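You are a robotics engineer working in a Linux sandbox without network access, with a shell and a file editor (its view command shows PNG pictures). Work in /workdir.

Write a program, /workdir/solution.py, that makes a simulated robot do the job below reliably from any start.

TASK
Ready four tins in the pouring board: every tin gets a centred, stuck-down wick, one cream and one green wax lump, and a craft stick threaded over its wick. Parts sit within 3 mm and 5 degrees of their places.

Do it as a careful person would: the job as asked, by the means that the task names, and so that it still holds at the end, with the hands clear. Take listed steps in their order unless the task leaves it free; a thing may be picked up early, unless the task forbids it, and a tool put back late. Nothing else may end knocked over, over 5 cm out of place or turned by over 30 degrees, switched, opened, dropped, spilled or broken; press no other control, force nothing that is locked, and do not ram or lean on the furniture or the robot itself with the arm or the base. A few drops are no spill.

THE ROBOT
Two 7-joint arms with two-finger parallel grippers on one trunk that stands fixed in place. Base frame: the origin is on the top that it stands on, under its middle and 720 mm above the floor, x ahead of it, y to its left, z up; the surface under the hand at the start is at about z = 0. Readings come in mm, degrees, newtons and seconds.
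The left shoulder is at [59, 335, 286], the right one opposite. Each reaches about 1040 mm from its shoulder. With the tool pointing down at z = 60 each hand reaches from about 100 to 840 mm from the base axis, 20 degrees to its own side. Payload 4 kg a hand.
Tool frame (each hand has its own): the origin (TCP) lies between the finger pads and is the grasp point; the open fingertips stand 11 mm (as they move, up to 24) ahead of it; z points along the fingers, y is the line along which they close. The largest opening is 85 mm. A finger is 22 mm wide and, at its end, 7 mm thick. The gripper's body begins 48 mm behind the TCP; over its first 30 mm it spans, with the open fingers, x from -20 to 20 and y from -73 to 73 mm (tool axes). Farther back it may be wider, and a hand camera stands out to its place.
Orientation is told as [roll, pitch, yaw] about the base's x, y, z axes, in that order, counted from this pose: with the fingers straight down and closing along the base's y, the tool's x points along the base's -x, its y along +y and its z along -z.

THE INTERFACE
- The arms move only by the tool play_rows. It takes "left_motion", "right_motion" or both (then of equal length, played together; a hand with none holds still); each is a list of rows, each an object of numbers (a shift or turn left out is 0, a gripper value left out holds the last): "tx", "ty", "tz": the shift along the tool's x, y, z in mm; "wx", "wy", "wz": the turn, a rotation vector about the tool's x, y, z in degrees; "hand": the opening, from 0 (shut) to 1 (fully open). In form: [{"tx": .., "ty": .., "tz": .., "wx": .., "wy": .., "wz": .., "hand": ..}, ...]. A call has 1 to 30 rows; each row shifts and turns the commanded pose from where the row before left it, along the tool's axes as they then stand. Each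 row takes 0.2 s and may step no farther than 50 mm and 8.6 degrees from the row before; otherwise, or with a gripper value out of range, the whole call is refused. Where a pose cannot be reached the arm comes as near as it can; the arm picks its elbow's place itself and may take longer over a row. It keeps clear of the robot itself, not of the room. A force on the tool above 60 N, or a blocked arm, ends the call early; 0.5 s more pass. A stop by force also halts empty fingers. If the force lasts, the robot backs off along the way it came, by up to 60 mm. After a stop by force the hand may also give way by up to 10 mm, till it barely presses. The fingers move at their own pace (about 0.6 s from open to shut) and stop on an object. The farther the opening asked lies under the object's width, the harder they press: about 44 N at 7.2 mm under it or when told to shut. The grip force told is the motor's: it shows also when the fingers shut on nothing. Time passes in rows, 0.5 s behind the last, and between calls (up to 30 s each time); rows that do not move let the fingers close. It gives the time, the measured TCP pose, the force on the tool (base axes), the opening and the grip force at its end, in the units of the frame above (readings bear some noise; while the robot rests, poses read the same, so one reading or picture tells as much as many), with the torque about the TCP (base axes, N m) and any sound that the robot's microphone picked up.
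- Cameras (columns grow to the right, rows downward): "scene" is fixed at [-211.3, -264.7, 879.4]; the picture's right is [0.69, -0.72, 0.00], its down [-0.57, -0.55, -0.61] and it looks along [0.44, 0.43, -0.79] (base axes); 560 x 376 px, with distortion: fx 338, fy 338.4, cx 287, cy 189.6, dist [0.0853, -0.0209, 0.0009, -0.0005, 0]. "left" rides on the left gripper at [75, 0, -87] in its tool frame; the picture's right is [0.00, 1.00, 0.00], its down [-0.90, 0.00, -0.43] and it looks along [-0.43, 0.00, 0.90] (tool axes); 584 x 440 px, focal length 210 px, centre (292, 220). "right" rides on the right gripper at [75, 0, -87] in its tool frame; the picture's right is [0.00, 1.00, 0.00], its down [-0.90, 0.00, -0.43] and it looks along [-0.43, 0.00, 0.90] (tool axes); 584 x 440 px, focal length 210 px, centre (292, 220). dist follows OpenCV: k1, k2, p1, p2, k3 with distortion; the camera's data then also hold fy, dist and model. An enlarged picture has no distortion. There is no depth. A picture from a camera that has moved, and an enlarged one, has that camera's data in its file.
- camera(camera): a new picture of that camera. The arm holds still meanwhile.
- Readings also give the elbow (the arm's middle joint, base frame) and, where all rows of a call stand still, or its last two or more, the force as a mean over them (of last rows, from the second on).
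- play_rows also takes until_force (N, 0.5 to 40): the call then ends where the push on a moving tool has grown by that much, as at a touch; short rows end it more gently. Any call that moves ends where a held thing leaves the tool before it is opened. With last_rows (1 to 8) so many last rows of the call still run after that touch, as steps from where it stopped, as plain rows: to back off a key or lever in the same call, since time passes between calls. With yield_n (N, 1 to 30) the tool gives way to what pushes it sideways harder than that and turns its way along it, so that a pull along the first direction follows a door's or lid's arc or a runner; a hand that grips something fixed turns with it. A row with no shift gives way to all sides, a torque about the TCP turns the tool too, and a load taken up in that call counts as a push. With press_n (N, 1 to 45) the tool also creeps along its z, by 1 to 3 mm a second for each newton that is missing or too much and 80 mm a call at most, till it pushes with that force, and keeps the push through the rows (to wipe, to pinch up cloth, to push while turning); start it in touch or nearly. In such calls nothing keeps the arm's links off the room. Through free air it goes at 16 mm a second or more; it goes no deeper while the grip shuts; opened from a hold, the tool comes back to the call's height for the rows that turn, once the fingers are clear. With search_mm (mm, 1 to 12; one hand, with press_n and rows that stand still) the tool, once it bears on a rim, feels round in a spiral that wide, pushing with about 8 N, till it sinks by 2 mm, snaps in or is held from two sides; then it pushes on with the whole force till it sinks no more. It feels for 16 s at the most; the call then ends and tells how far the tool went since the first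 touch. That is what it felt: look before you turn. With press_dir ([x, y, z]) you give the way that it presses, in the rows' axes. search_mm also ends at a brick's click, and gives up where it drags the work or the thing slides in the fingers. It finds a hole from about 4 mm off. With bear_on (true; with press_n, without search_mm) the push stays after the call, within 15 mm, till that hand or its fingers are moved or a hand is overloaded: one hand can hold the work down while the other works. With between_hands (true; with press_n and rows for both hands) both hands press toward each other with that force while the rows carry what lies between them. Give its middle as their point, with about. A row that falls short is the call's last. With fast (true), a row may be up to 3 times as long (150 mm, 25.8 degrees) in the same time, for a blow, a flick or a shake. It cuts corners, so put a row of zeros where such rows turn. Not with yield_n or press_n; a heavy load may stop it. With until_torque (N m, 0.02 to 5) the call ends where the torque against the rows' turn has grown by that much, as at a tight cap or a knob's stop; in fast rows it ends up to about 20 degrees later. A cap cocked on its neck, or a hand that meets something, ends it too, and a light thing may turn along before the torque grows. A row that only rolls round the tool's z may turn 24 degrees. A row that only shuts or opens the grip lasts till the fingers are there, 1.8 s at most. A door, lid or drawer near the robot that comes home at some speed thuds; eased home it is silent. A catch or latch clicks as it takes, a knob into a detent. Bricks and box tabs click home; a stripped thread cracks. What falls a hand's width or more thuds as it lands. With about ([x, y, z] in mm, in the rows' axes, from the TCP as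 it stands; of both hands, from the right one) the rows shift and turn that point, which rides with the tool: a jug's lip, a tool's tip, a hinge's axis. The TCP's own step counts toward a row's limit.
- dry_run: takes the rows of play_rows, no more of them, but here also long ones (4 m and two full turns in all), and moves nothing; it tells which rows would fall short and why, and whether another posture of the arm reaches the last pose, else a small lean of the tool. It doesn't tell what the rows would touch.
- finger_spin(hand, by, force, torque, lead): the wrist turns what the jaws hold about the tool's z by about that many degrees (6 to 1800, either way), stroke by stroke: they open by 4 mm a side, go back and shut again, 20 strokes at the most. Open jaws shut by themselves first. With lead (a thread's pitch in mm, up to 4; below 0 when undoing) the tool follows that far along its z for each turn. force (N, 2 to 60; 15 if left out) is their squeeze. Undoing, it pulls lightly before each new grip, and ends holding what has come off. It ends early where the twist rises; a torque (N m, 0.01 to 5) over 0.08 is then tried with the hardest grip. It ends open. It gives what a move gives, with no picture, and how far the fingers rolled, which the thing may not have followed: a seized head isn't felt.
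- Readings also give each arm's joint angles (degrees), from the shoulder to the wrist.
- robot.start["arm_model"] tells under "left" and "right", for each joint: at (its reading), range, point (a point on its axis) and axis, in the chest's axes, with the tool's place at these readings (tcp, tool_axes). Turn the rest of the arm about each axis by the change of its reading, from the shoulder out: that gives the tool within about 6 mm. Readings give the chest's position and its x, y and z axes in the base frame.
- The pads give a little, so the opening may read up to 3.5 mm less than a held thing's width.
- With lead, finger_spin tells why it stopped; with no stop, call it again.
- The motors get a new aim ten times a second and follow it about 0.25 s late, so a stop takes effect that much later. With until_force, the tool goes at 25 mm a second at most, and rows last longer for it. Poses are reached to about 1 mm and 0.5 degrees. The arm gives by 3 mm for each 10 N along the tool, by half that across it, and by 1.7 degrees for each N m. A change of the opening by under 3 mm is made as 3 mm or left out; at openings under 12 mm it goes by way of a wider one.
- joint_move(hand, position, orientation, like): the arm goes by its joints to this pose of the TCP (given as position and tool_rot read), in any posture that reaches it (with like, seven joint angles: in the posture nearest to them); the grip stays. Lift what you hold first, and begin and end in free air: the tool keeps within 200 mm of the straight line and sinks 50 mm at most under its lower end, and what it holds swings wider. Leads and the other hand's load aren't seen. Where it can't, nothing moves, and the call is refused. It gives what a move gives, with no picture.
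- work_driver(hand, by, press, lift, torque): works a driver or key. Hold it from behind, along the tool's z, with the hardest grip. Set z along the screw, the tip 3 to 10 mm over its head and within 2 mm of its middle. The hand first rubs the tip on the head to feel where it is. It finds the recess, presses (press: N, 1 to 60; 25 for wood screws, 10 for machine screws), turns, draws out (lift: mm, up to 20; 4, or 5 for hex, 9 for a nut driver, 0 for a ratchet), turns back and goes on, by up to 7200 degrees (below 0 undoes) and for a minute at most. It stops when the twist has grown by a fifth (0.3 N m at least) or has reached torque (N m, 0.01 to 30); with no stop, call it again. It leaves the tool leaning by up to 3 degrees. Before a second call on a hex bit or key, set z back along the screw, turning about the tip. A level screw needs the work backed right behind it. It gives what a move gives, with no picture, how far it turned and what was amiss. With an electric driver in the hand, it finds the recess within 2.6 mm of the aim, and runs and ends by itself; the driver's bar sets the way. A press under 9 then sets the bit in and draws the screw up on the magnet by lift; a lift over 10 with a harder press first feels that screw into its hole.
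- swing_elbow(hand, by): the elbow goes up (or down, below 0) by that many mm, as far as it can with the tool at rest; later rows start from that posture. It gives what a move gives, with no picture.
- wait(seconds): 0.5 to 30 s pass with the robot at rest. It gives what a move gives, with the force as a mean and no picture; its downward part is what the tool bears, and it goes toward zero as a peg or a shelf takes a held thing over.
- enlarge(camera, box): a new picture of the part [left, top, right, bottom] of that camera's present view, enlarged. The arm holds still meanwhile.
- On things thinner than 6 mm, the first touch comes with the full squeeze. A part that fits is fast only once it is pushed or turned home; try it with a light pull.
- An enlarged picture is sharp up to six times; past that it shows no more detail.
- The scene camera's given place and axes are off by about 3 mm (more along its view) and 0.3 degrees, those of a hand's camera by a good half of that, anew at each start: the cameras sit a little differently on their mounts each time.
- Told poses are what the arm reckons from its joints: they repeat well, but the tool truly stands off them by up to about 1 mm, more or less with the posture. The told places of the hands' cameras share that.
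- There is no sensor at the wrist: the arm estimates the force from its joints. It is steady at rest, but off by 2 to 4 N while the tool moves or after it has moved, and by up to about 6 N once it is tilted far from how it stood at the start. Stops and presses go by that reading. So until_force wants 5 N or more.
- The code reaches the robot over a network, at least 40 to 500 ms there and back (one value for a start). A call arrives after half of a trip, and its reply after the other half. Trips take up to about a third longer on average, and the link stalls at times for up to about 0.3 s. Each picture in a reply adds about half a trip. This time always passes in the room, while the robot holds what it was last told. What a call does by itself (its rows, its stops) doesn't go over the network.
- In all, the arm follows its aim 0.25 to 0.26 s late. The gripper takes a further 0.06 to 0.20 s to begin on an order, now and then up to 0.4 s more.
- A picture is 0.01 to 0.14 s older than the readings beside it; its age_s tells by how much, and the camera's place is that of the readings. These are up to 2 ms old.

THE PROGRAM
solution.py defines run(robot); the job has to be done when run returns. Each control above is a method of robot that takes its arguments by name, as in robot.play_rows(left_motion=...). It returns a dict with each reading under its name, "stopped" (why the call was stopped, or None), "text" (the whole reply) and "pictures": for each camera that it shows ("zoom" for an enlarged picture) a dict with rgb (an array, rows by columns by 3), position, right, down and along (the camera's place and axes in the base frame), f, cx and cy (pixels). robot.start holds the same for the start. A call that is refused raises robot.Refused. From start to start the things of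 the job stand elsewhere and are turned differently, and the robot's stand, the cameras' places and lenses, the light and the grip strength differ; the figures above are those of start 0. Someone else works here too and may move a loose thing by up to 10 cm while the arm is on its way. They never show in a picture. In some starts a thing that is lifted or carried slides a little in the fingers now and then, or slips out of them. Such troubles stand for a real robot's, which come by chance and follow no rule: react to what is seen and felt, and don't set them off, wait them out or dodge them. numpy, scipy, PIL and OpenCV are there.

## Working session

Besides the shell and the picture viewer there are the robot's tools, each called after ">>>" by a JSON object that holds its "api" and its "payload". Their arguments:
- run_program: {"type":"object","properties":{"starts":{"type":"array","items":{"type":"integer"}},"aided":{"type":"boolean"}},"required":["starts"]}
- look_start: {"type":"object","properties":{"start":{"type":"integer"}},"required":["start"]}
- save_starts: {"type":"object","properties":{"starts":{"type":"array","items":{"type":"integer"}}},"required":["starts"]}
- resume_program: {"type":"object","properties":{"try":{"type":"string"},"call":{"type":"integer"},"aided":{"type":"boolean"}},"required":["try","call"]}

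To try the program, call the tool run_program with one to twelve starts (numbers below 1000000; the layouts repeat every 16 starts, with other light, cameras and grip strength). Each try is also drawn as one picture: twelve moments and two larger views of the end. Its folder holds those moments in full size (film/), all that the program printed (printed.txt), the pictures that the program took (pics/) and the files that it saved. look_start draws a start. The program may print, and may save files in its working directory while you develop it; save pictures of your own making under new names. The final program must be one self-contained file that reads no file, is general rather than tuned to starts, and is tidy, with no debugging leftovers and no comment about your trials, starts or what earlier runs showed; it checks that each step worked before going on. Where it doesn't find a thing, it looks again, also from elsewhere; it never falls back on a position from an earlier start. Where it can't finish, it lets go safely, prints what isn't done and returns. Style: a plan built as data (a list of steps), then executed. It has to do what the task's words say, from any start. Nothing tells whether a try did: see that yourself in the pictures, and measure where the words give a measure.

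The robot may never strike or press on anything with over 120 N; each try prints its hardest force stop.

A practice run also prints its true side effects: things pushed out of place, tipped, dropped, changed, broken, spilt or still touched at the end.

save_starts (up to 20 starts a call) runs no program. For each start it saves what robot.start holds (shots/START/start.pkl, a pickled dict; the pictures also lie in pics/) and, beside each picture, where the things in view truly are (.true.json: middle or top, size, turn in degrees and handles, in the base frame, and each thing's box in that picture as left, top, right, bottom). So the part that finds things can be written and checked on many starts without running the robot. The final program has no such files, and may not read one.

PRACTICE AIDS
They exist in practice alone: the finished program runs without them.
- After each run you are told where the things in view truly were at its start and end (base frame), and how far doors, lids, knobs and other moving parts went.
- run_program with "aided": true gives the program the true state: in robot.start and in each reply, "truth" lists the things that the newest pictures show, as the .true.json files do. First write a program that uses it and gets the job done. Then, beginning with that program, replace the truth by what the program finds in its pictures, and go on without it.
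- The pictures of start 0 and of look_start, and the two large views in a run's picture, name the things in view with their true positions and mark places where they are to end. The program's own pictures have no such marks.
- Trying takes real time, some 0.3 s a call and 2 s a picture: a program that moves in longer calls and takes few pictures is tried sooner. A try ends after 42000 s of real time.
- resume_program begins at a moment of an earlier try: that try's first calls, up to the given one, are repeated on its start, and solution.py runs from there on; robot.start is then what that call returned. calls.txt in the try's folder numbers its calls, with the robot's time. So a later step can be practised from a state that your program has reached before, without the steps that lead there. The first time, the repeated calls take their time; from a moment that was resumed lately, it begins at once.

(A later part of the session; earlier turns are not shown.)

```bash
cd /workdir && cat src/60_room.py src/90_run.py
```

```text
# ------------------------------------------------------------------ the workplace

LOOKOUT = 219.0
LEVELS = (0, 5, 17)  # what a thing may fall on: the table, a mat or plate, the board


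class Room:
    """What is known of the table and of all that stands on it."""

    def __init__(self):
        self.table, self.half_size = pose(), (0.0, 0.0)
        self.fixtures = ROBOT_POSTS
        self.things = []
        self.refuted = []
        self.clues = []
        self.fallen = set()

    def blocks(self, ignore=()):
        return self.fixtures + [thing.block() for thing in self.things if thing not in ignore]

    def on_table(self, points, margin):
        """Which points lie on the table, that far from its edges and from all that is fixed."""
        inside = np.abs(carry(inverse(self.table), points)[..., :2]) < np.array(self.half_size) - margin
        probes = np.concatenate([points * [1, 1, 0], np.zeros(points.shape[:-1] + (1,))], axis=-1)
        return inside.all(axis=-1) & (block_gaps(probes[..., None, :], self.fixtures) > margin)

    def loose(self, kind):
        return [thing for thing in self.things if thing.kind.name == kind.name and thing.slot is None]

    def lacks(self, kind):
        return sum(thing.kind.name == kind.name for thing in self.things) < kind.count

    def in_slot(self, slot):
        return [thing for thing in self.things if thing.slot == slot]

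    def strike_off(self, thing):
        """A close look did not show a thing: do not take a glance's word for it again."""
        self.things = [other for other in self.things if other is not thing]
        thing.support = 0.0
        self.refuted.append(thing)
        self.clues.append((thing.kind.name, thing.middle))

    def is_refuted(self, seen):
        return any(thing.kind is seen.kind and thing.is_near(seen.pose) for thing in self.refuted)

    def lose(self, thing, way):
        """A thing has fallen somewhere between two points."""
        self.refuted = []
        self.fallen.add(thing.kind.name)
        self.clues += [(thing.kind.name, point * [1, 1, 0])
                       for point in np.linspace(*way, int(length(way[1] - way[0]) / 200) + 2)]

    def move_board(self, board, at):
        """Take over a new pose of the board, for what stands in it too."""
        before = inverse(board.pose)
        board.seen_at(at)
        for thing in self.things:
            if thing.slot is not None:
                thing.pose = board.pose @ before @ thing.pose

    def in_the_open(self, view, points, fronts=()):
        """Which points lie on the table, with nothing fixed and none of these things before them."""
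        rays = points[:, None] + (view.pose[:3, 3] - points)[:, None] * np.linspace(0, 0.8, 14)[:, None] ** 2
        probes = np.dstack([rays, np.zeros(rays.shape[:2])])
        clear = self.on_table(points, -15) & (block_gaps(probes, self.fixtures) > -15)
        return clear & (block_gaps(probes, [thing.block() for thing in fronts]) > 1) if fronts else clear

    def note_board(self, view, around, span):
        """Take over the board's pose from a view. Tells whether that shows it."""
        for seen in spot(BOARD, view, around, span, partial(self.in_the_open, view), []):
            bare, _ = view.from_above(view.table_mask(), grid_of(seen.pose, 150, 35, 5, BOARD.height))
            if bare.mean() < 0.03 and not self.is_refuted(seen):
                self.things += [seen] * self.lacks(BOARD)
                self.move_board(self.loose(BOARD)[0], seen.pose)
                return True
        return False

    def note(self, view, around, span):
        """Bring the list of loose things up to date with a view. Gives those that are new."""
        old = list(self.things)
        shown = [thing for thing in self.things if thing.slot is not None or thing.kind is BOARD]
        for kind in [*KINDS, *(form for form in (LYING_TIN, LYING_WICK) if form.name in self.fallen)]:
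            fronts = [thing for thing in shown if thing.kind in (TIN, STICK, WICK)]
            known = [thing for thing in self.loose(kind) if thing.kind is kind]
            for seen in spot(kind, view, around, span, partial(self.in_the_open, view, fronts=fronts), known,
                             LEVELS if kind.name in self.fallen else ()):
                same = [thing for thing in self.loose(kind) if thing.is_near(seen.pose)]
                if same and same[0] in known and not same[0].askew and not kind.righted:
                    same[0].seen_at(seen.pose)
                if not same and not self.is_refuted(seen):
                    self.things.append(seen)
                shown += same[:1] or [seen]
        mask = view.table_mask()
        for thing in [thing for thing in self.things if thing not in shown and thing.kind is not LYING_WICK]:
            if view.from_above(mask, grid_of(thing.pose, 6, 6, 3, thing.pose[2, 3]))[0].mean() > 0.8:
                self.things.remove(thing)
        return [thing for thing in self.things if thing not in old]


class Workplace:
    """Both arms in the room, and the ways in which they look about."""

    def __init__(self, robot):
        self.link, self.room = Link(robot), Room()
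        left, right = self.arms = [Arm(self.link, self.room, side) for side in SHOULDERS]
        left.partner, right.partner = right, left
        self.overviews = []

    @staticmethod
    def perch(arm, bearing):
        """A pose high up and close to the arm's own base."""
        return pose(*arm.linkage.shoulder[:2], yaw=bearing) @ pose(260, 0, 450) @ FINGERS_DOWN

    def map_room(self):
        """Draw both hands in and up, look all round, and note the walls and the card."""
        for arm in self.arms:
            out = arm.tool[:2, 3] - arm.linkage.shoulder[:2]
            bearing = np.degrees(np.arctan2(out[1], out[0]))
            perch = self.perch(arm, np.clip(bearing, 0, 20) if arm.side == "left" else bearing)
            drawn_in = frame(arm.tool[:3, :3], perch[:3, 3])
            arm.move((raised(arm.aim, 40), 40, WIDEST), (drawn_in, 45))
            if abs(arm.joints[2]) > 45:
                self.link.call("swing_elbow", hand=arm.side, by=300)
        views = []
        for arm in self.arms:
            posture = arm.linkage.postures(frame(self.perch(arm, 20)[:3, :3], arm.aim[:3, 3]))[0]
            own = []
            for roll in np.array([120, 0, -120]) * (1 if arm.joints[6] > 0 else -1):
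                posture[6] = roll
                if own:
                    arm.move((arm.linkage.tool(posture), 40))
                else:
                    arm.joint_move(arm.linkage.tool(posture), posture)
                own.append(arm.camera.take())
            arm.camera.learn_table_tone(own)
            views += own
        self.room.table, self.room.half_size, fixtures = map_table(views)
        self.room.fixtures = ROBOT_POSTS + fixtures
        self.overviews = views
        for arm in self.arms:
            arm.rest = self.resting_posture(arm)

    def resting_posture(self, arm):
        """Up and out of the other arm's way, as far to its own side as the walls allow."""
        rest = arm.joints
        out = arm.tool[:2, 3] - arm.linkage.shoulder[:2]
        outward = np.sign(arm.linkage.shoulder[1])
        for bearing in np.arange(np.degrees(np.arctan2(out[1], out[0])), 100 * outward, 8 * outward):
            posture = arm.linkage.postures(self.perch(arm, bearing))[0]
            spheres = arm.linkage.spheres(posture[None], hand_spheres(WIDEST))
            if block_gaps(spheres, self.room.fixtures)[0] < 30:
                break
            rest = posture
        return rest

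    def viewpoint(self, arm, point, distance, yaw, turns=range(-150, 181, 30), aside=5.0):
        """The cost, pose and posture with which an arm best looks down on a point.

        The hand is turned as little as may be from the yaw. The point lies so many degrees
        aside of the tool's direction, towards the fingers.
        """
        best = (np.inf, None, None)
        offset = pose(*(distance * np.tan(np.radians(aside)), 0, -distance) - CAMERA_MOUNT[:3, 3])
        for extra, slant, turn in sorted((12 * abs(slant) + 0.8 * abs(turn), slant, turn)
                                         for slant in range(-45, 46, 15) for turn in turns):
            if extra < best[0]:
                tool = pose(*point, yaw + turn, slant) @ FINGERS_DOWN @ offset
                cost, posture = arm.posture_for([tool], arm.opening, margin=12, beat=best[0] - extra)
                best = min(best, (cost + extra, tool, posture), key=lambda view: view[0])
        return best

    def look_down(self, arm, point, tool):
        """Bring a camera straight over a point, on the way to a tool pose."""
        _, over, posture = self.viewpoint(arm, point, max(LOOKOUT, tool[2, 3] + 88) - point[2],
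                                          heading(tool), aside=0)
        if over is None:
            raise Trouble("the camera cannot be brought over the place")
        arm.travel(over, posture)

    def camera_over(self, point, distance, *turned):
        """Bring the camera that does it best over a point. Gives that camera."""
        options = [(arm, *self.viewpoint(arm, point, distance, *turned or [heading(arm.tool)]))
                   for arm in self.arms]
        arm, _, tool, posture = min(options, key=lambda option: option[1] + 150 * option[0].resting)
        if tool is None:
            raise Trouble("no camera can be brought over that place")
        arm.travel(tool, posture)
        return arm.camera

    def measure(self, thing, *views):
        """Fit a loose thing's pose to a close picture from above, and its height to a second one."""
        if not thing.askew and thing.kind.name in {GREEN.name, CREAM.name, *self.room.fallen}:
            identify(thing, views)
        kind, turn = thing.kind, 8 * bool(thing.kind.period)
        at, support = fit(kind.parts, thing.upright, views, (4, 4, 3, 0, 0, turn))
        level = next((height for height in kind.rests_at if abs(height - at[2, 3]) < 3), max(0, at[2, 3]))
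        at, askew = fit_level(kind.parts, raised(at, level - at[2, 3]), views[0], turn)[0], False
        if support < 0.85 and kind.period:
            leaning = best_fit(kind, [thing.pose, *thing.leaning_poses()], views, (4, 4, 3, 20, 20, 20))
            if leaning.support > support + 0.1 and lean(leaning.pose) > 5:
                at, support, askew = leaning.pose, leaning.support, True
        last, last_support = fit(kind.parts, at, views[-1:], (4, 4, 0.5, 0, 0, turn))
        self.supports = (support, last_support, apart(at, last))  #dev
        if min(support, last_support) < 0.5 or apart(at, last) > 3:
            return False
        thing.pose, thing.support, thing.askew = at, support, askew
        return len(views) > 1 or support > 0.85 * kind.proof

    def note(self, view, around, span):
        """Note what a view shows, and try each doubtful find by an enlarged picture."""
        for thing in self.room.note(view, around, span):
            if thing.support < 0.9 and not self.measure(replace(thing), view.camera.close_up(thing.cloud)):
                self.room.things.remove(thing)

    def look_over(self, point, distance):
        """Look down on a point, and note what is there."""
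        camera = self.camera_over(point, distance)
        if self.room.lacks(BOARD):
            self.room.note_board(camera.take(), point, 0.7 * distance)
        for left in (30, 262):
            view = camera.take([left, 15, left + 292, 235])
            ray = view.pose[:3, :3] @ np.r_[(PICTURE_SIZE / 2 - view.centre) / view.focal, 1]
            self.note(view, view.pose[:3, 3] + unit(ray) * distance * 1.2, 0.85 * distance)

    def sweep(self, pitch, start=None):
        """Points all over the table, in an order that keeps the ways short."""
        room = self.room
        half_x, half_y = room.half_size
        points = carry(room.table, list(itertools.product(
            np.linspace(0.6 * pitch - half_x, half_x - 0.7 * pitch, round(2 * half_x / pitch)),
            np.arange(half_y - 0.7 * pitch, -half_y, -pitch), [0])))
        points = [point for point in points
                  if room.on_table(point, -60) and length(point - (300, 200, 0)) < 850]
        here = points[0] if start is None else start
        while points:
            point = points.pop(int(np.argmin(length(np.array(points) - here))))
            here = (here + point) / 2
            yield point

    def search(self, kinds):
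        """Look till all things of these kinds are known: where one was lost, all over, and nearer."""
        room = self.room
        clues = [point for name, point in room.clues[::-1] if name in [kind.name for kind in kinds]][:5]
        for distance, points in ((300, clues), (470, self.sweep(340, *clues[:1])),
                                 (300, self.sweep(210, *clues[:1]))):
            for point in points:
                with suppress(Trouble):
                    self.look_over(point, distance)
                if not any(map(room.lacks, kinds)):
                    return
            if points is not clues:
                room.refuted = []

    def calibrate(self, arm):
        """Find how an arm's camera sits on its mount, by looking at one thing from all sides."""
        camera, shoulder = arm.camera, arm.linkage.shoulder
        marks = sorted((thing for kind in (BOARD, TIN, STICK) for thing in self.room.loose(kind)),
                       key=lambda thing: abs(length((thing.middle - shoulder)[:2]) - 420)
                       + 300 * (not self.room.on_table(thing.middle, 150)))
        for mark in marks[:4]:
            if camera.calibrated:
                return
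            bearing = np.degrees(np.arctan2(*(mark.middle - shoulder)[1::-1]))
            side = np.sign(wrapped(heading(arm.tool) - bearing)) or 1
            views = []
            for turn, distance, aside in ((90, 210, 0), (90, 210, 20), (0, 330, 13),
                                          (-90, 210, 20), (-90, 210, 0)):
                _, tool, posture = self.viewpoint(arm, mark.middle, distance,
                                                  bearing + side * turn, [0], aside)
                if tool is not None:
                    arm.travel(tool, posture)
                    views.append(camera.close_up(mark.cloud))
            if len(views) >= 4:
                freedom = (5, 5, 0.4, 0.05, 0.05, 5 if mark.kind.period else 0)
                level = min(mark.kind.rests_at, key=lambda height: abs(height - mark.pose[2, 3]))
                guess = pose(*mark.pose[:2, 3], level, heading(mark.pose))
                _, support = fit(mark.kind.parts, guess, views, freedom, camera=camera)
                camera.calibrated = support > 0.7 and all(abs(camera.mount_error) < 3 * MOUNT_SPREAD)
                camera.mount_error *= camera.calibrated



# ------------------------------------------------------------------ the plan

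Step = namedtuple("Step", "name needs action arguments")


def make_plan():
    """The steps in their order. Each needs the one before it in the same tin."""
    rounds = [
        [("set in", Job.furnish, TIN), ("pressed home", Job.press_tin)],
        [("wick", Job.furnish, WICK)],
        [("cream lump", Job.furnish, CREAM)],
        [("green lump", Job.furnish, GREEN)],
        [("contents checked", Job.check_contents)],
        [("stick", Job.furnish, STICK)],
        [("wick secured", Job.secure_wick)],
    ]
    plan = [Step("survey", None, Job.survey, ())]
    latest = ["survey"] * len(SLOTS)
    for stages, slot in itertools.product(rounds, range(len(SLOTS))):
        for stage, action, *arguments in stages:
            plan.append(Step(f"tin {slot + 1}, {stage}", latest[slot], action, (slot, *arguments)))
            latest[slot] = plan[-1].name
    return plan


def run(robot):
    job, plan, done = Job(robot), make_plan(), {None}
    for step in plan + plan:
        if step.name not in done and step.needs in done and job.perform(step):
            done.add(step.name)
    job.perform(Step("hands clear", None, Job.stand_back, ()))
    undone = [step.name for step in plan if step.name not in done]
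    print("Not done: " + "; ".join(undone) if undone else "All four tins are ready.")
```

```bash
cd /workdir && cat src/50_things.py
```

```text
# ------------------------------------------------------------------ the things and their looks

def ring(radius, heights, half_x=0.0, half_y=0.0):
    """Points round a rectangle grown by a radius, at each of some heights."""
    angles = np.radians(np.arange(2.5, 360, 5))
    cos, sin = np.cos(angles), np.sin(angles)
    return np.vstack([np.column_stack([radius * cos + half_x * np.sign(cos),
                                       radius * sin + half_y * np.sign(sin), 0 * cos + z])
                      for z in heights])


def rounded_cube(half, height, radius):
    layers = [ring(radius * np.cos(a), [radius * (1 - np.sin(a)), height - radius * (1 - np.sin(a))],
                   half - radius, half - radius) for a in np.radians([0, 30, 60, 90])]
    return np.vstack(layers)[1::3]


def lighter(tone):
    return 1.5 * tone[..., 2]


def less_red(tone):
    return -2.5 * tone[..., 0]


def redder(tone):
    return 3.3 * tone[..., 0]


def less_yellow(tone):
    return 1.5 * tone[..., 1].clip(-0.8, 0.0)


def less_silver(tone):
    return 3.5 * np.hypot(tone[..., 0] - 0.15, (tone[..., 1] - 0.15).clip(-0.8, 0))


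def less_grey(tone):
    return 4.0 * np.hypot(tone[..., 0] - 0.17, (tone[..., 1] + 0.05).clip(-0.7))


def less_cream(tone):
    return 5.0 * np.hypot(tone[..., 0] - 0.18, 0.5 * tone[..., 1]) - 0.5 * tone[..., 2]


def less_pale_wood(tone):
    return 2.0 * np.hypot(tone[..., 0] - 0.24, tone[..., 1] + 0.1) - tone[..., 2]


def less_orange(tone):
    return 1.5 * (tone[..., 2] - tone[..., 0])


def paler(tone):
    return 1.5 * (tone[..., 1] + tone[..., 2])


def duller(tone):
    return -paler(tone)


def more_orange(tone):
    return -less_orange(tone)


def between(lowest, highest):
    return lambda tone: cv2.inRange(tone, np.array(lowest, float), np.array(highest, float)) > 0


def golden(tone):
    return binary_fill_holes((tone[..., 0] > -0.1) & (tone[..., 1] < -0.52))


def thin_and_pale(tone):
    return (cv2.morphologyEx(paler(tone), cv2.MORPH_TOPHAT, np.ones((7, 7))) > 0.2) & (tone[..., 0] < 0.3)


@dataclass(eq=False, repr=False)
class Kind:
    """A kind of thing and how it looks."""
    name: str
    count: int
    footprint: tuple    # half length, half width and the radius by which both are grown
    height: float
    period: float       # the turn after which it looks the same; 0 if it is round
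    rests_at: tuple     # heights of what it may stand on, the usual one first
    mask: object        # tells from a picture's tones which pixels may show it
    parts: list         # convex clouds, each with a measure that rises outwards at its outline
    proof: float        # the share of its outline that has to be seen
    tells: tuple = ()   # further parts, that tell it from its other forms
    righted: tuple = ()  # of a toppled form: the form that it had before, and that one's frame

    @property
    def turns_to_try(self):
        return {90: (0, 30, 60), 360: (0, 180)}.get(self.period, (0,))

    def toppled(self, old_frame, footprint, height, period, parts=None, tells=(), **looks):
        """The form in which it lies when its top has tipped over towards x."""
        return replace(self, footprint=footprint, height=height, period=period, rests_at=(0, 5),
                       parts=[(carry(old_frame, cloud), change) for cloud, change in parts or self.parts],
                       tells=tells, righted=(self, old_frame), **looks)


LUMP_CLOUD = rounded_cube(8.05, 17.2, 2.4)
RIM = (ring(28.45, [31.5, 40]), less_yellow)
MOUTH = (ring(26.75, [40]), less_orange)
RECESS = (ring(31, [17]), paler)
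FOOT = (ring(7.55, [0.8]), less_silver)
STALK = (np.vstack([ring(1.33, [8, 65.6]), ring(0.7, [66.8])]), less_grey)
BOARD = Kind("board", 1, (160, 45, 0), 17, 180, (0,), between((0.26, -0.5, -0.35), (0.55, -0.1, 2)),
             [(ring(0, [0, 17], 160, 45.1)[::18], less_red)], 0.72)
TIN = Kind("tin", 4, (0, 0, 29.5), 40, 0, (0,), golden,
           [(np.vstack([ring(28.9, [0]), ring(29.6, [31]), RIM[0]]), less_yellow)], 0.5, (MOUTH,))
WICK = Kind("wick", 4, (0, 0, 7.5), 67, 0, (4, 0), between((0.03, -0.15, -0.6), (0.3, 0.35, 2)),
            [FOOT, STALK], 0.62)
CREAM = Kind("cream lump", 4, (7, 7, 1), 17, 90, (0, 6), between((0.03, -0.15, 0.12), (0.3, 0.35, 2)),
             [(LUMP_CLOUD, less_cream)], 0.82)
GREEN = Kind("green lump", 4, (7, 7, 1), 17, 90, (0, 6), between((-9, -9, -9), (-0.15, -0.15, 2)),
             [(LUMP_CLOUD, redder)], 0.6)
STICK = Kind("stick", 4, (48, 0, 9), 2, 180, (14, 0), between((0.04, -0.27, 0.0), (0.34, 0.2, 2)),
             [(ring(9.1, [1.8], 47.8), less_pale_wood), (ring(2.4, [1.8]), lighter)], 0.8)
KINDS = (TIN, STICK, WICK, GREEN, CREAM)
LYING_TIN = TIN.toppled(pose(-20, 0, 29.5, pitch=90), (12, 21.5, 8), 59, 360)
UPTURNED_TIN = LYING_TIN.toppled(pose(-29.5, 0, 20, pitch=90), TIN.footprint, 40, 0,
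                                 tells=[(ring(27.4, [40]), more_orange)])
LYING_WICK = WICK.toppled(pose(-33.4, 0, 7.5, pitch=95.4), (31, 0, 2), 8, 360,
                          [(STALK[0], duller), *3 * [(ring(7.5, [0, 1]), less_silver)]],
                          mask=thin_and_pale, proof=0.7)
LYING_LUMPS = [kind.toppled(pose(-8.6, 0, 8.05, pitch=90), kind.footprint, 16, 180) for kind in (GREEN, CREAM)]
FORMS = (*KINDS, LYING_TIN, UPTURNED_TIN, LYING_WICK, *LYING_LUMPS)
SLOTS = (-114.0, -38.0, 38.0, 114.0)


@dataclass(eq=False, repr=False)
class Thing:
    kind: Kind
    pose: np.ndarray
    support: float = 1.0
    slot: int = None
    askew: bool = False
    hemmed_in: bool = False

    @property
    def cloud(self):
        return carry(self.pose, np.vstack([points for points, _ in self.kind.parts]))

    @property
    def middle(self):
        return carry(self.pose, (0, 0, self.kind.height / 2))

    @property
    def upright(self):
        """The pose it would have if it did not lean."""
        return pose(*self.middle - (0, 0, self.kind.height / 2), heading(self.pose))

    def leaning_poses(self):
        """Poses with about this middle, in which one side rests on something higher."""
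        half, tilt = pose(z=self.kind.height / 2), 22 if self.kind.period == 90 else 8
        return [raised(self.upright, 2) @ half @ pose(yaw=yaw + side, pitch=tilt) @ pose(yaw=-side) @ inverse(half)
                for yaw in self.kind.turns_to_try for side in (0, 90, 180, 270)]

    def block(self):
        return Block(*self.middle[:2], heading(self.pose), *self.kind.footprint,
                     self.middle[2] + self.kind.height / 2)

    def is_near(self, at):
        *halves, radius = self.kind.footprint
        beyond = np.abs(inverse(self.upright) @ at)[:2, 3] - halves
        return length(beyond.clip(0)) < 6 + 1.2 * radius

    def seen_at(self, at):
        """Take over a pose, in that of its like forms which is nearest to the old one."""
        turn = heading(self.pose) - heading(at)
        self.pose = at @ pose(yaw=turn - wrapped(turn, self.kind.period or 1e-6))


def outline(view, at, cloud):
    """Points of a convex cloud that lie along its outline in a view, with the outward normals."""
    pixels = view.pixels(carry(at, cloud))
    hull = cv2.convexHull(pixels.astype(np.float32), returnPoints=False)[:, 0]
    following = np.roll(hull, -1)
    sides = pixels[following] - pixels[hull]
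    run = np.cumsum(length(sides) + 1e-9)
    count = int(np.clip(run[-1] / 1.5, 4, 240))
    stops = (np.arange(count) + 0.5) * run[-1] / count
    side = np.searchsorted(run, stops)
    left = ((run[side] - stops) / (length(sides)[side] + 1e-9))[:, None]
    points = cloud[hull[side]] * left + cloud[following[side]] * (1 - left)
    return points, unit(sides[side][:, ::-1] * [1, -1])


def nearest_edges(image, pixels, normals, reach):
    """Along each normal, the place where the image rises most steeply, and by how much."""
    offsets = np.arange(-np.ceil(reach) - 2, np.ceil(reach) + 2.1, 0.5)
    profiles = sample(image, pixels[:, None] + offsets[:, None] * normals[:, None])
    rise, offsets = profiles[:, 6:] - profiles[:, :-6], offsets[4:-4]
    before, here, after = rise[:, :-2], rise[:, 1:-1], rise[:, 2:]
    peaks = np.where((here >= before) & (here > after), here, 0).clip(0)
    best = np.arange(len(pixels)), np.argmax(np.sqrt(peaks) / (1 + (offsets / reach) ** 2), axis=1)
    curve = np.maximum(2 * here[best] - before[best] - after[best], 1e-6)
    offset = offsets[best[1]] + np.clip(0.25 * (after[best] - before[best]) / curve, -0.5, 0.5)
    return pixels + offset[:, None] * normals, peaks[best]


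def fit(parts, guess, views, freedom, reach=5.0, swell=0.25, camera=None, slack=1.5):
    """Lay the parts' outlines on the edges in the views.

    freedom tells how far each of the pose's six numbers may be off. Blur may make an outline
    look a little swollen. With a camera, its seat is fitted too. Gives the pose and the share
    of the outline in sight that lies on an edge.
    """
    spread = np.r_[freedom, swell, MOUNT_SPREAD if camera else []] + 1e-4
    state = np.r_[np.zeros(7), camera.mount_error if camera else []]
    steps = 0.01 * np.eye(len(state))[spread > 1e-3]
    support = 0.0

    def misses(values, matches):
        at, seat = guess @ twisted(values[:6]), twisted(values[7:]) if camera else None
        return values[6] + np.concatenate([
            np.sum((view.pixels(carry(at, points), seat) - edges) * normals, axis=1)
            for view, points, normals, edges in matches])

    for share in (1, 0.6, 0.3, 0.1, 0):
        at = guess @ twisted(state[:6])
        matches, widths, in_sight = [], [], 0
        for view, (cloud, change) in itertools.product(views, parts):
            points, normals = outline(view, at, cloud)
            seen = view.shows(carry(at, points))
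            if seen.any():
                points, normals = points[seen], normals[seen]
                width = max(3.0, max(1.0, share * reach) * view.scale(carry(at, points[0])))
                expected = view.pixels(carry(at, points)) + state[6] * normals
                edges, rise = nearest_edges(view.image(change), expected, normals, width)
                clear = rise > 0.15
                matches.append((view, points[clear], normals[clear], edges[clear]))
                widths += [width / 3] * clear.sum()
                in_sight += len(points)
        if len(widths) < 10:
            return guess, 0.0
        for _ in range(4):
            miss = misses(state, matches)
            slopes = steps.T @ [misses(state + step, matches) - miss for step in steps] / 0.01 ** 2
            weighted = slopes * 0.5 / (1 + (miss / widths) ** 2) ** 2
            state -= np.linalg.solve(weighted @ slopes.T + np.diag(spread ** -2),
                                     weighted @ miss + state / spread ** 2)
            state[6] = np.clip(state[6], -2, 2)
        support = np.sum(np.abs(misses(state, matches)) / widths < slack) / in_sight
        if camera:
            camera.mount_error = state[7:].copy()
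    return guess @ twisted(state[:6]), support


def fit_level(parts, guess, view, turn=0.0, reach=5.0):
    """Fit something that stands level at a known height, whatever size it seems to have."""
    at, support = fit(parts, guess, [view], (6, 6, 4, 0, 0, turn), reach)
    ray = carry(at, parts[0][0].mean(axis=0)) - view.pose[:3, 3]
    return pose(*ray * (guess - at)[2, 3] / ray[2]) @ at, support


def stencil(kind, yaw, cell):
    """A filter that answers to a kind's footprint with a border of another colour round it."""
    half_x, half_y, radius = kind.footprint
    size = cell * np.ceil((np.hypot(half_x, half_y) + radius + 12) / cell)
    x, y, _ = np.moveaxis(np.abs(grid_of(pose(yaw=-yaw), size, size, cell)), 2, 0)
    out = np.hypot((x - half_x).clip(0), (y - half_y).clip(0)) - radius
    inside, border = out <= 0, (out > 5) & (out < 12)
    ends = border & (y < radius)
    weights = inside / inside.sum() - border / border.sum()
    return np.float32(weights - 1.3 * ends / ends.sum() if kind is LYING_WICK else weights)


def likely_places(kind, view, around, span, allowed):
    """Poses near a point where a view shows a patch with a kind's colour and footprint."""
    half_x, half_y, radius = kind.footprint
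    cell, rest = 2.0 + half_x // 48, kind.rests_at[0]
    cells = grid_of(pose(*around[:2]), span + half_x, span + half_x, cell,
                    rest + (0 if kind is WICK else 0.7 * kind.height))
    patch, seen = view.from_above(kind.mask(view.tone), cells)
    if patch.sum() * cell ** 2 < (half_x + radius) * (half_y + radius):
        return
    if kind is BOARD:
        patch = (1 + patch - view.from_above(view.table_mask(), cells)[0]) / 2
    yaws = np.arange(0, 180, 5) if kind.period >= 180 else [0]
    scores = np.array([cv2.filter2D(patch, -1, stencil(kind, yaw, cell),
                                    borderType=cv2.BORDER_REPLICATE) for yaw in yaws])
    best = scores.max(axis=0) * seen
    likely = best > 0.3
    if likely.any():
        best[likely] *= allowed(cells[likely])
    for _ in range(3 * kind.count):
        index = np.unravel_index(np.argmax(best), best.shape)
        if best[index] <= 0.3:
            return
        at = pose(*cells[index][:2], rest, yaws[np.argmax(scores[:, index[0], index[1]])])
        yield at
        beyond = np.abs(carry(inverse(at), cells)[..., :2]) - (half_x, half_y)
        best[beyond.max(axis=-1) < 1.5 * radius + 4] = 0


def best_fit(kind, guesses, views, freedom, reach=5.0):
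    """The thing that fits best; of guesses that do about as well, the earlier one counts."""
    best = None
    for guess in guesses:
        thing = Thing(kind, *fit(kind.parts, guess, views, freedom, reach))
        if best is None or thing.support > best.support + 0.07:
            best = thing
        if best.support > 0.93:
            break
    return best


def identify(thing, views):
    """Tell which way up a thing lies, by the form that fits close views most snugly."""
    def trial(form, shift, yaw):
        at, support = fit([*form.parts, *form.tells], thing.upright @ pose(shift, yaw=yaw), views,
                          (4, 4, 3, 0, 0, 15 * bool(form.period)), slack=0.6)
        return support + 0.1 * (form is thing.kind and yaw == 0), form, at

    trials = [trial(form, shift, yaw) for form in FORMS if form.name == thing.kind.name
              for shift in ((0, -7, 7, -14, 14) if thing.kind is form is LYING_WICK else [0])
              for yaw in range(0, form.period or 1, 90 if thing.kind.period else 30)]
    support, form, at = max(trials, key=lambda result: result[0])
    thing.trials = sorted(round(100 * t[0]) for t in trials)[-2:]  #dev
    if support > 0.5 and (form.righted or thing.kind.righted):
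        thing.kind, thing.pose = form, at


def spot(kind, view, around, span, allowed, known, levels=()):
    """The things of a kind that a view shows near a point, at allowed or at known places."""
    trials = []
    for at in likely_places(kind, view, around, span, allowed):
        towards_eye = (view.pose - at)[:3, 3] / (view.pose - at)[2, 3]
        trials.append([pose(*towards_eye * (level - at[2, 3])) @ at @ pose(yaw=turn)
                       for level in dict.fromkeys(kind.rests_at + levels) for turn in kind.turns_to_try])
    trials += [[thing.pose] for thing in known if length((thing.middle - around)[:2]) < span]
    found = []
    for guesses in trials:
        if not any(thing.is_near(guesses[0]) for thing in found):
            thing = best_fit(kind, guesses, [view], (8, 8, 0.3, 0, 0, 20 if kind.period else 0),
                             4 + kind.footprint[2] / 4 + kind.footprint[0] / 25)
            if thing.support > kind.proof and view.shows(thing.cloud).mean() > 0.7:
                found.append(thing)
    return found
```

```bash
cd /workdir && cat src/30_arm.py; cat dev/full.py dev/fall.py dev/spy.py; tail -20 runs/040_start104/log.txt | cut -c1-200
```

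```text
# ------------------------------------------------------------------ moving an arm

class Dropped(Trouble):
    """What the hand held has left it."""


class Refusal(Trouble):
    """The robot did not take a call."""


class NoWay(Trouble):
    """An arm cannot get to a posture."""


class Arm:
    """One arm with its gripper and camera. All that it does keeps clear of the room."""

    def __init__(self, link, room, side):
        self.link, self.room, self.side = link, room, side
        self.linkage = Linkage(side)
        self.partner = None
        self.rest = self.joints
        self.aim = self.tool
        self.trail, self.visited = [self.tool[:3, 3]] * 2, []
        self.load, self.load_width = np.zeros((0, 4)), 0.0
        self.camera = Camera(self)
        self.random = np.random.default_rng(0)

    def reading(self, name):
        return np.array(self.link.latest[f"{self.side}_{name}"], float)

    @property
    def tool(self):
        roll, pitch, yaw = self.reading("tool_rot")
        return pose(*self.reading("position"), yaw, pitch, roll) @ TOLD_ZERO

    @property
    def joints(self):
        return self.reading("joint angles")

    @property
    def opening(self):
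        return float(np.clip(self.reading("opening"), 0, WIDEST))

    @property
    def resting(self):
        return length((self.tool - self.linkage.tool(self.rest))[:3, 3]) < 15

    def spans(self, width):
        """Whether the fingers stand far enough apart for a thing of that width."""
        return self.opening >= max(width - 4.5, 0.6 * width)

    def body(self, joints=None):
        joints = self.joints if joints is None else joints
        return self.linkage.spheres(joints[None], hand_spheres(self.opening))[0]

    def clearance(self, joints, hand, other_arm, ignore=()):
        """For each posture, the least distance from the arm to anything."""
        spheres = self.linkage.spheres(joints, hand)
        over_table = (spheres[..., 2] - 1.15 * spheres[..., 3]).min(axis=-1) + 4
        return np.minimum.reduce([block_gaps(spheres, self.room.blocks(ignore)), over_table,
                                  sphere_gaps(spheres, SHOULDER_BALLS),
                                  sphere_gaps(spheres[:, -23:], other_arm[-23:]) - 20])

    def posture_for(self, tools, opening, ignore=(), margin=2.0, beat=np.inf):
        """The cost and the best posture from which straight moves lead through these poses."""
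        options = np.stack([self.linkage.postures(tool) for tool in tools], axis=1)
        sweep = np.abs(options - options[:, :1]).max(axis=(1, 2))
        costs = awkwardness(options).max(axis=1) + 0.15 * np.abs(options[:, 0] - self.joints).max(1)
        for index in np.argsort(costs)[:3]:
            if sweep[index] < 75 and costs[index] < beat:
                gap = self.clearance(path_through(options[index], 3.0), hand_spheres(opening),
                                     self.partner.body(self.partner.rest), ignore).min()
                if gap > margin:
                    return costs[index] + 4 * max(0, 15 - gap), options[index, 0]
        return np.inf, None

    def stations(self, joints):
        """Postures by which the arm may leave or reach this one: lifted, or tucked in."""
        tool, rolls = self.linkage.tool(joints), joints[2:3]
        inward = unit((self.linkage.shoulder - tool[:3, 3]) * [1, 1, 0])
        lifted = [self.linkage.postures(pose(*inward * back) @ raised(tool, up), rolls)
                  [int(joints[5] < 0)] for up in (50, 130, 250) for back in (0, up, -up)]
        tucked = [np.array([swing, dip, 0, bend, 0, wrist, roll])
                  for swing in (joints[0], joints[0] / 2, joints[0] / 4 - 45)
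                  for dip, bend, wrist in ((-7, 87, 100), (-25, 90, 115)) for roll in (joints[6], 0)]
        return [posture for posture in lifted if np.isfinite(posture).all()] + tucked

    def route(self, goal):
        """Postures that lead clear of everything from the present one to the goal."""
        stations = np.array(self.stations(self.joints) + self.stations(goal) + self.visited[-10:])
        scattered = self.random.normal(self.random.choice(stations, 120), 30).clip(JOINT_LOW, JOINT_HIGH)
        route = self.route_over(stations, goal, 25) or self.route_over(np.vstack([stations, scattered]), goal, 15)
        if not route:
            raise NoWay(f"the {self.side} arm has no clear way")
        self.visited += route[1:]
        return route

    def route_over(self, stations, goal, margin):
        """The shortest way over some of the stations that keeps a margin, as far as its ends allow."""
        hand, other_arm = np.vstack([self.load, hand_spheres(self.opening)]), self.partner.body()
        ends = np.array([self.joints, goal])
        slack = self.clearance(ends, hand, other_arm) - 1

        def clear(postures):
            from_ends = length(self.linkage.chain(postures)[2][:, None] - self.linkage.chain(ends)[2])
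            needed = np.minimum(margin, (slack + 0.1 * from_ends).min(axis=1))
            return self.clearance(postures, hand, other_arm) >= needed

        nodes = np.vstack([ends, stations[clear(stations)]])
        costs = 10 + length((nodes[:, None] - nodes) * [1, 1, 1, 1, 1, 1, 0.3])
        for _ in range(1000):
            _, following = dijkstra(costs, indices=1, return_predecessors=True)
            if following[0] < 0:
                break
            chain = [0]
            while chain[-1] != 1:
                leg = [chain[-1], following[chain[-1]]]
                if not clear(path_through(nodes[leg], 3.0)).all():
                    costs[leg, leg[::-1]] = 0
                    break
                chain.append(leg[1])
            else:
                return list(nodes[chain])
        return []

    def travel(self, tool, posture):
        """Go through free air to a pose, once the other arm has gone to its rest."""
        self.partner.retire()
        self.follow_route(tool, posture)

    def retire(self):
        if not self.resting:
            self.rest[6] = np.clip(self.joints[6], -140, 140)
            self.follow_route(self.linkage.tool(self.rest), self.rest)

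    def follow_route(self, tool, posture):
        route = self.route(posture)
        stops = [stop for leg in zip(route, route[1:]) for stop in self.short_legs(*leg)]
        for joints in stops[:-1]:
            self.joint_move(self.linkage.tool(joints), joints)
        self.joint_move(tool, posture)

    def short_legs(self, start, end):
        """Cut a joint move into legs on which the tool keeps near the straight line."""
        tcp = self.linkage.chain(np.linspace(start, end, 9))[2]
        bulge = length(tcp - np.linspace(tcp[0], tcp[-1], 9)).max()
        if bulge < 130 and tcp[:, 2].min() > min(tcp[0, 2], tcp[-1, 2]) - 35:
            return [end]
        middle = (start + end) / 2
        return self.short_legs(start, middle) + self.short_legs(middle, end)

    def joint_move(self, tool, posture, halvings=2):
        """Go by the joints; parts of the way that are refused, as near the robot, go by rows."""
        turn = Rotation.from_matrix((tool @ TOLD_ZERO)[:3, :3]).as_euler("xyz", degrees=True)
        try:
            self.command("joint_move", tool, hand=self.side, position=tool[:3, 3].tolist(),
                         orientation=turn.tolist(), like=posture.tolist())
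        except Refusal:
            middle = (self.joints + posture) / 2
            if halvings:
                self.joint_move(self.linkage.tool(middle), middle, halvings - 1)
                self.joint_move(tool, posture, halvings - 1)
            else:
                self.move((self.linkage.tool(middle), 15), (tool, 15))

    def command(self, name, aim, **arguments):
        """Make a call that moves the arm. Tells whether it ended at a touch that was asked for."""
        stopped = self.link.call(name, **arguments)["stopped"]
        self.aim = self.tool if stopped else aim
        self.trail = [self.trail[-1], self.tool[:3, 3]]
        if not self.spans(self.load_width) or "left the tool" in (stopped or ""):
            raise Dropped("it slipped out of the fingers")
        if stopped and "until_force" not in arguments:
            raise Trouble(f"the {self.side} arm was stopped: {stopped}")
        if not stopped and length((self.tool - aim)[:3, 3]) > 15 + length(self.reading("contact_force")):
            self.aim = self.tool
            raise Trouble(f"the {self.side} arm fell short")
        return bool(stopped)

    def move(self, *legs, **options):
        """Play straight legs, each a pose and the step per row, and perhaps an opening."""
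        rows, aims = [], [self.aim]
        for goal, step, *opening in legs:
            start = aims[-1]
            twist = twist_of(inverse(start) @ goal)
            count = int(max(length(twist[:3]) / step, length(twist[3:]) / 7) + 0.999) or 1
            for share in np.arange(1, count + 1) / count:
                aims.append(start @ twisted(twist * share))
                values = twist_of(inverse(aims[-2]) @ aims[-1]).tolist()
                values += [float(width) / WIDEST for width in opening]
                rows.append(dict(zip(("tx", "ty", "tz", "wx", "wy", "wz", "hand"), values)))
        for first in range(0, len(rows), 30):
            motion = {f"{self.side}_motion": rows[first:first + 30]}
            if self.command("play_rows", aims[min(first + 30, len(rows))], **motion, **options):
                return True
        return False

    def grip(self, opening):
        self.move((self.aim, 1, opening))

    def bearing(self, tool, force):
        """The aim at which the arm, as it gives, bears straight down on something at a tool pose."""
        push = np.array([0.0, 0.0, -force])
        levers = tool[:3, 3] - [self.linkage.shoulder, self.linkage.chain(self.joints)[0]]
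        give = JOINT_GIVE * np.cross(np.cross(levers, push), levers).sum(axis=0) + TOOL_GIVE * push
        return pose(*give) @ tool

    def touch(self, depth, force=6.0, step=1.0):
        """Go straight down till something is felt. Tells whether it was."""
        return self.move((raised(self.aim, -depth), step), until_force=force)


def path_through(postures, step):
    """Postures along straight lines in joint space, at most a step of degrees apart."""
    legs = [np.linspace(a, b, int(np.abs(b - a).max() / step) + 1, endpoint=False)
            for a, b in zip(postures, postures[1:])]
    return np.vstack(legs + [postures[-1:]])


class Link:
    """The line to the robot; keeps the latest readings."""

    def __init__(self, robot):
        self.robot = robot
        self.latest = dict(robot.start)

    def call(self, name, **arguments):
        try:
            reply = getattr(self.robot, name)(**arguments)
        except self.robot.Refused as refusal:
            raise Refusal(f"{name} was refused: {refusal}") from refusal
        self.latest.update(reply)
        return reply

NAMES={'pouring board':BOARD,'small gold tin':TIN,'sticky-footed wick':WICK,'soy wax lump':CREAM,'green wax lump':GREEN,'drilled craft stick':STICK}
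np.set_printoptions(precision=1,suppress=True,linewidth=200)
def run(robot):
    import builtins
    spy=Spy(robot);lines=[];spy.extra['states']={}
    def log(*a): lines.append(f'[{len(spy.calls)} {spy.st["time"]:.0f}s] '+' '.join(map(str,a)))
    globals()["print"]=lambda *a:log("!!" if ":" in str(a[0]) else " ",*a)
    def wrap(name,after):
        f=getattr(Job,name)
        def g(self,*a,**k):
            r=f(self,*a,**k);after(self,r,*a);return r
        setattr(Job,name,g)
    wrap('measure',lambda j,r,t,*v:(len(v)>1 or not r) and log('  measure',len(v),r,FORMS.index(t.kind),getattr(t,'trials',''),twist_of(t.pose),np.int32(np.array(j.supports)*100),'TRUE'*(not r and any(NAMES.get(x['name'],BOARD).name==t.kind.name and length((x['centre']-t.middle)[:2])<15 for x in spy.truth or []))))
    wrap('pick_up',lambda j,r,t,*a:log('  took',t.arm.side,'cost',round(t.cost),'grip',t.grip.cost,'open',t.arm.opening,'inhand',twist_of(t.grip.tool@j.in_hand)) or setattr(j,'g',t.grip))
    wrap('check_hold',lambda j,r,*a:log('  hold',j.slide,round(j.held.support,2)))
    wrap('look_into',lambda j,r,*a:log('  board',twist_of(j.board.pose)[[0,1,5]],np.int32(np.array(j.supports)*100)))
    wrap('search',lambda j,r,*a:log('  found',[sum(t.kind is k for t in j.room.things) for k in (BOARD,*FORMS)]))
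    job=Job(spy);plan=make_plan();first=0;failed=set()
    if 'RESUME' in globals():
        first,state=RESUME[0],pickle.loads(RESUME[1]);r=job.room
        r.table,r.half_size,fx,th,arms=state;r.fixtures=ROBOT_POSTS+[Block(*b) for b in fx if b[3]>40];r.things=[Thing((BOARD,*FORMS)[k],p,1.,s) for k,p,s in th]
        for a,(rest,tone,err,cal) in zip(job.arms,arms): a.rest=rest;a.camera.table_tone=tone;a.camera.mount_error=err;a.camera.calibrated=cal
    if 'before' in globals(): plan=before(job,spy,log,plan) or plan
    try:
        for i,step in list(enumerate(plan))[first:globals().get('LAST',99)]:
            r=job.room
            spy.extra['states'][i]=(len(spy.calls),pickle.dumps((r.table,r.half_size,[tuple(b) for b in r.fixtures],[((BOARD,*FORMS).index(t.kind),t.pose,t.slot) for t in r.things],[(a.rest,a.camera.table_tone,a.camera.mount_error,a.camera.calibrated) for a in job.arms])))
            spy.tag=f'{i:02d} {step.name}';log(spy.tag);
            if step.needs in failed or not job.perform(step): failed.add(step.name);log('FAILED',step.name)
            if sum('!!' in l for l in lines)>globals().get('PATIENCE',30): break
        if 'after' in globals(): spy.tag='after';after(job,spy,log)
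    except Exception: log(traceback.format_exc());builtins.print("CRASH")
    for a in job.arms: spy.extra[a.side]=(a.camera.table_tone,a.camera.mount_error);log(a.side,np.round(a.camera.mount_error,2).tolist())
    open('log.txt','w').write('\n'.join(lines)+'\n');spy.save()
PATIENCE=45
def before(job,spy,log,plan):
    job.room.fallen={k.name for k in (TIN,WICK,STICK)}
    return [s._replace(needs=None if 'stick' in s.name else s.needs) for s in plan if not any(w in s.name for w in ('lump','checked','secured'))]

# ---- dev only: record every call
import pickle, traceback
class Spy:
    def __init__(s, robot):
        s.r = robot; s.start = robot.start; s.Refused = robot.Refused; s.log = []; s.calls = []; s.tag = ''
        s.st = {k: v for k, v in robot.start.items() if k != 'pictures'}; s.truth = robot.start.get('truth'); s.extra = {}
    def __getattr__(s, name):
        def call(**kw):
            rep = getattr(s.r, name)(**kw)
            s.truth = rep.get('truth', s.truth)
            if name in ('camera', 'enlarge'):
                s.log.append((s.tag, kw['camera'], dict(p := list(rep['pictures'].values())[0], rgb=cv2.imencode('.png', p['rgb'])[1]), dict(s.st, call=len(s.calls) + 1), rep.get('truth')))
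            else:
                s.st = {k: v for k, v in rep.items() if k != 'pictures'}
            s.calls.append((s.tag, name, kw, {k: v for k, v in rep.items() if k != 'pictures'}))
            return rep
        return call
    def save(s):
        pickle.dump(dict(log=s.log, calls=s.calls, extra=s.extra), open('spy.pkl', 'wb'))
[1217 3328s]   hold [-0.  -0.   0.5] 0.92
[1217 3328s] Traceback (most recent call last):
  File "solution.py", line 1937, in run
    if step.needs in failed or not job.perform(step): failed.add(step.name);log('FAILED',step.name)
                                   ~~~~~~~~~~~^^^^^^
  File "solution.py", line 1843, in perform
    step.action(self, *step.arguments)
    ~~~~~~~~~~~^^^^^^^^^^^^^^^^^^^^^^^
  File "solution.py", line 1801, in furnish
    {TIN: self.set_tin, WICK: self.stick_wick, CREAM: self.lay_lump, GREEN: self.lay_lump,
    ~~~~~~~~~~~~~~~~~~~~~~~~~~~~~~~~~~~~~~~~~~~~~~~~~~~~~~~~~~~~~~~~~~~~~~~~~~~~~~~~~~~~~~
     STICK: self.thread_stick}[kind](at, slot)
     ~~~~~~~~~~~~~~~~~~~~~~~~~~~~~~~^^^^^^^^^^
  File "solution.py", line 1744, in thread_stick
    at[:2, 3] = self.placed(WICK, slot).pose[:2, 3]
                ^^^^^^^^^^^^^^^^^^^^^^^^^^^^
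AttributeError: 'NoneType' object has no attribute 'pose'

[1217 3328s] left [0.0, 0.0, 0.0, 0.0, 0.0, 0.0]
[1217 3328s] right [1.28, -2.49, -0.2, 0.13, -0.21, 0.16]
```

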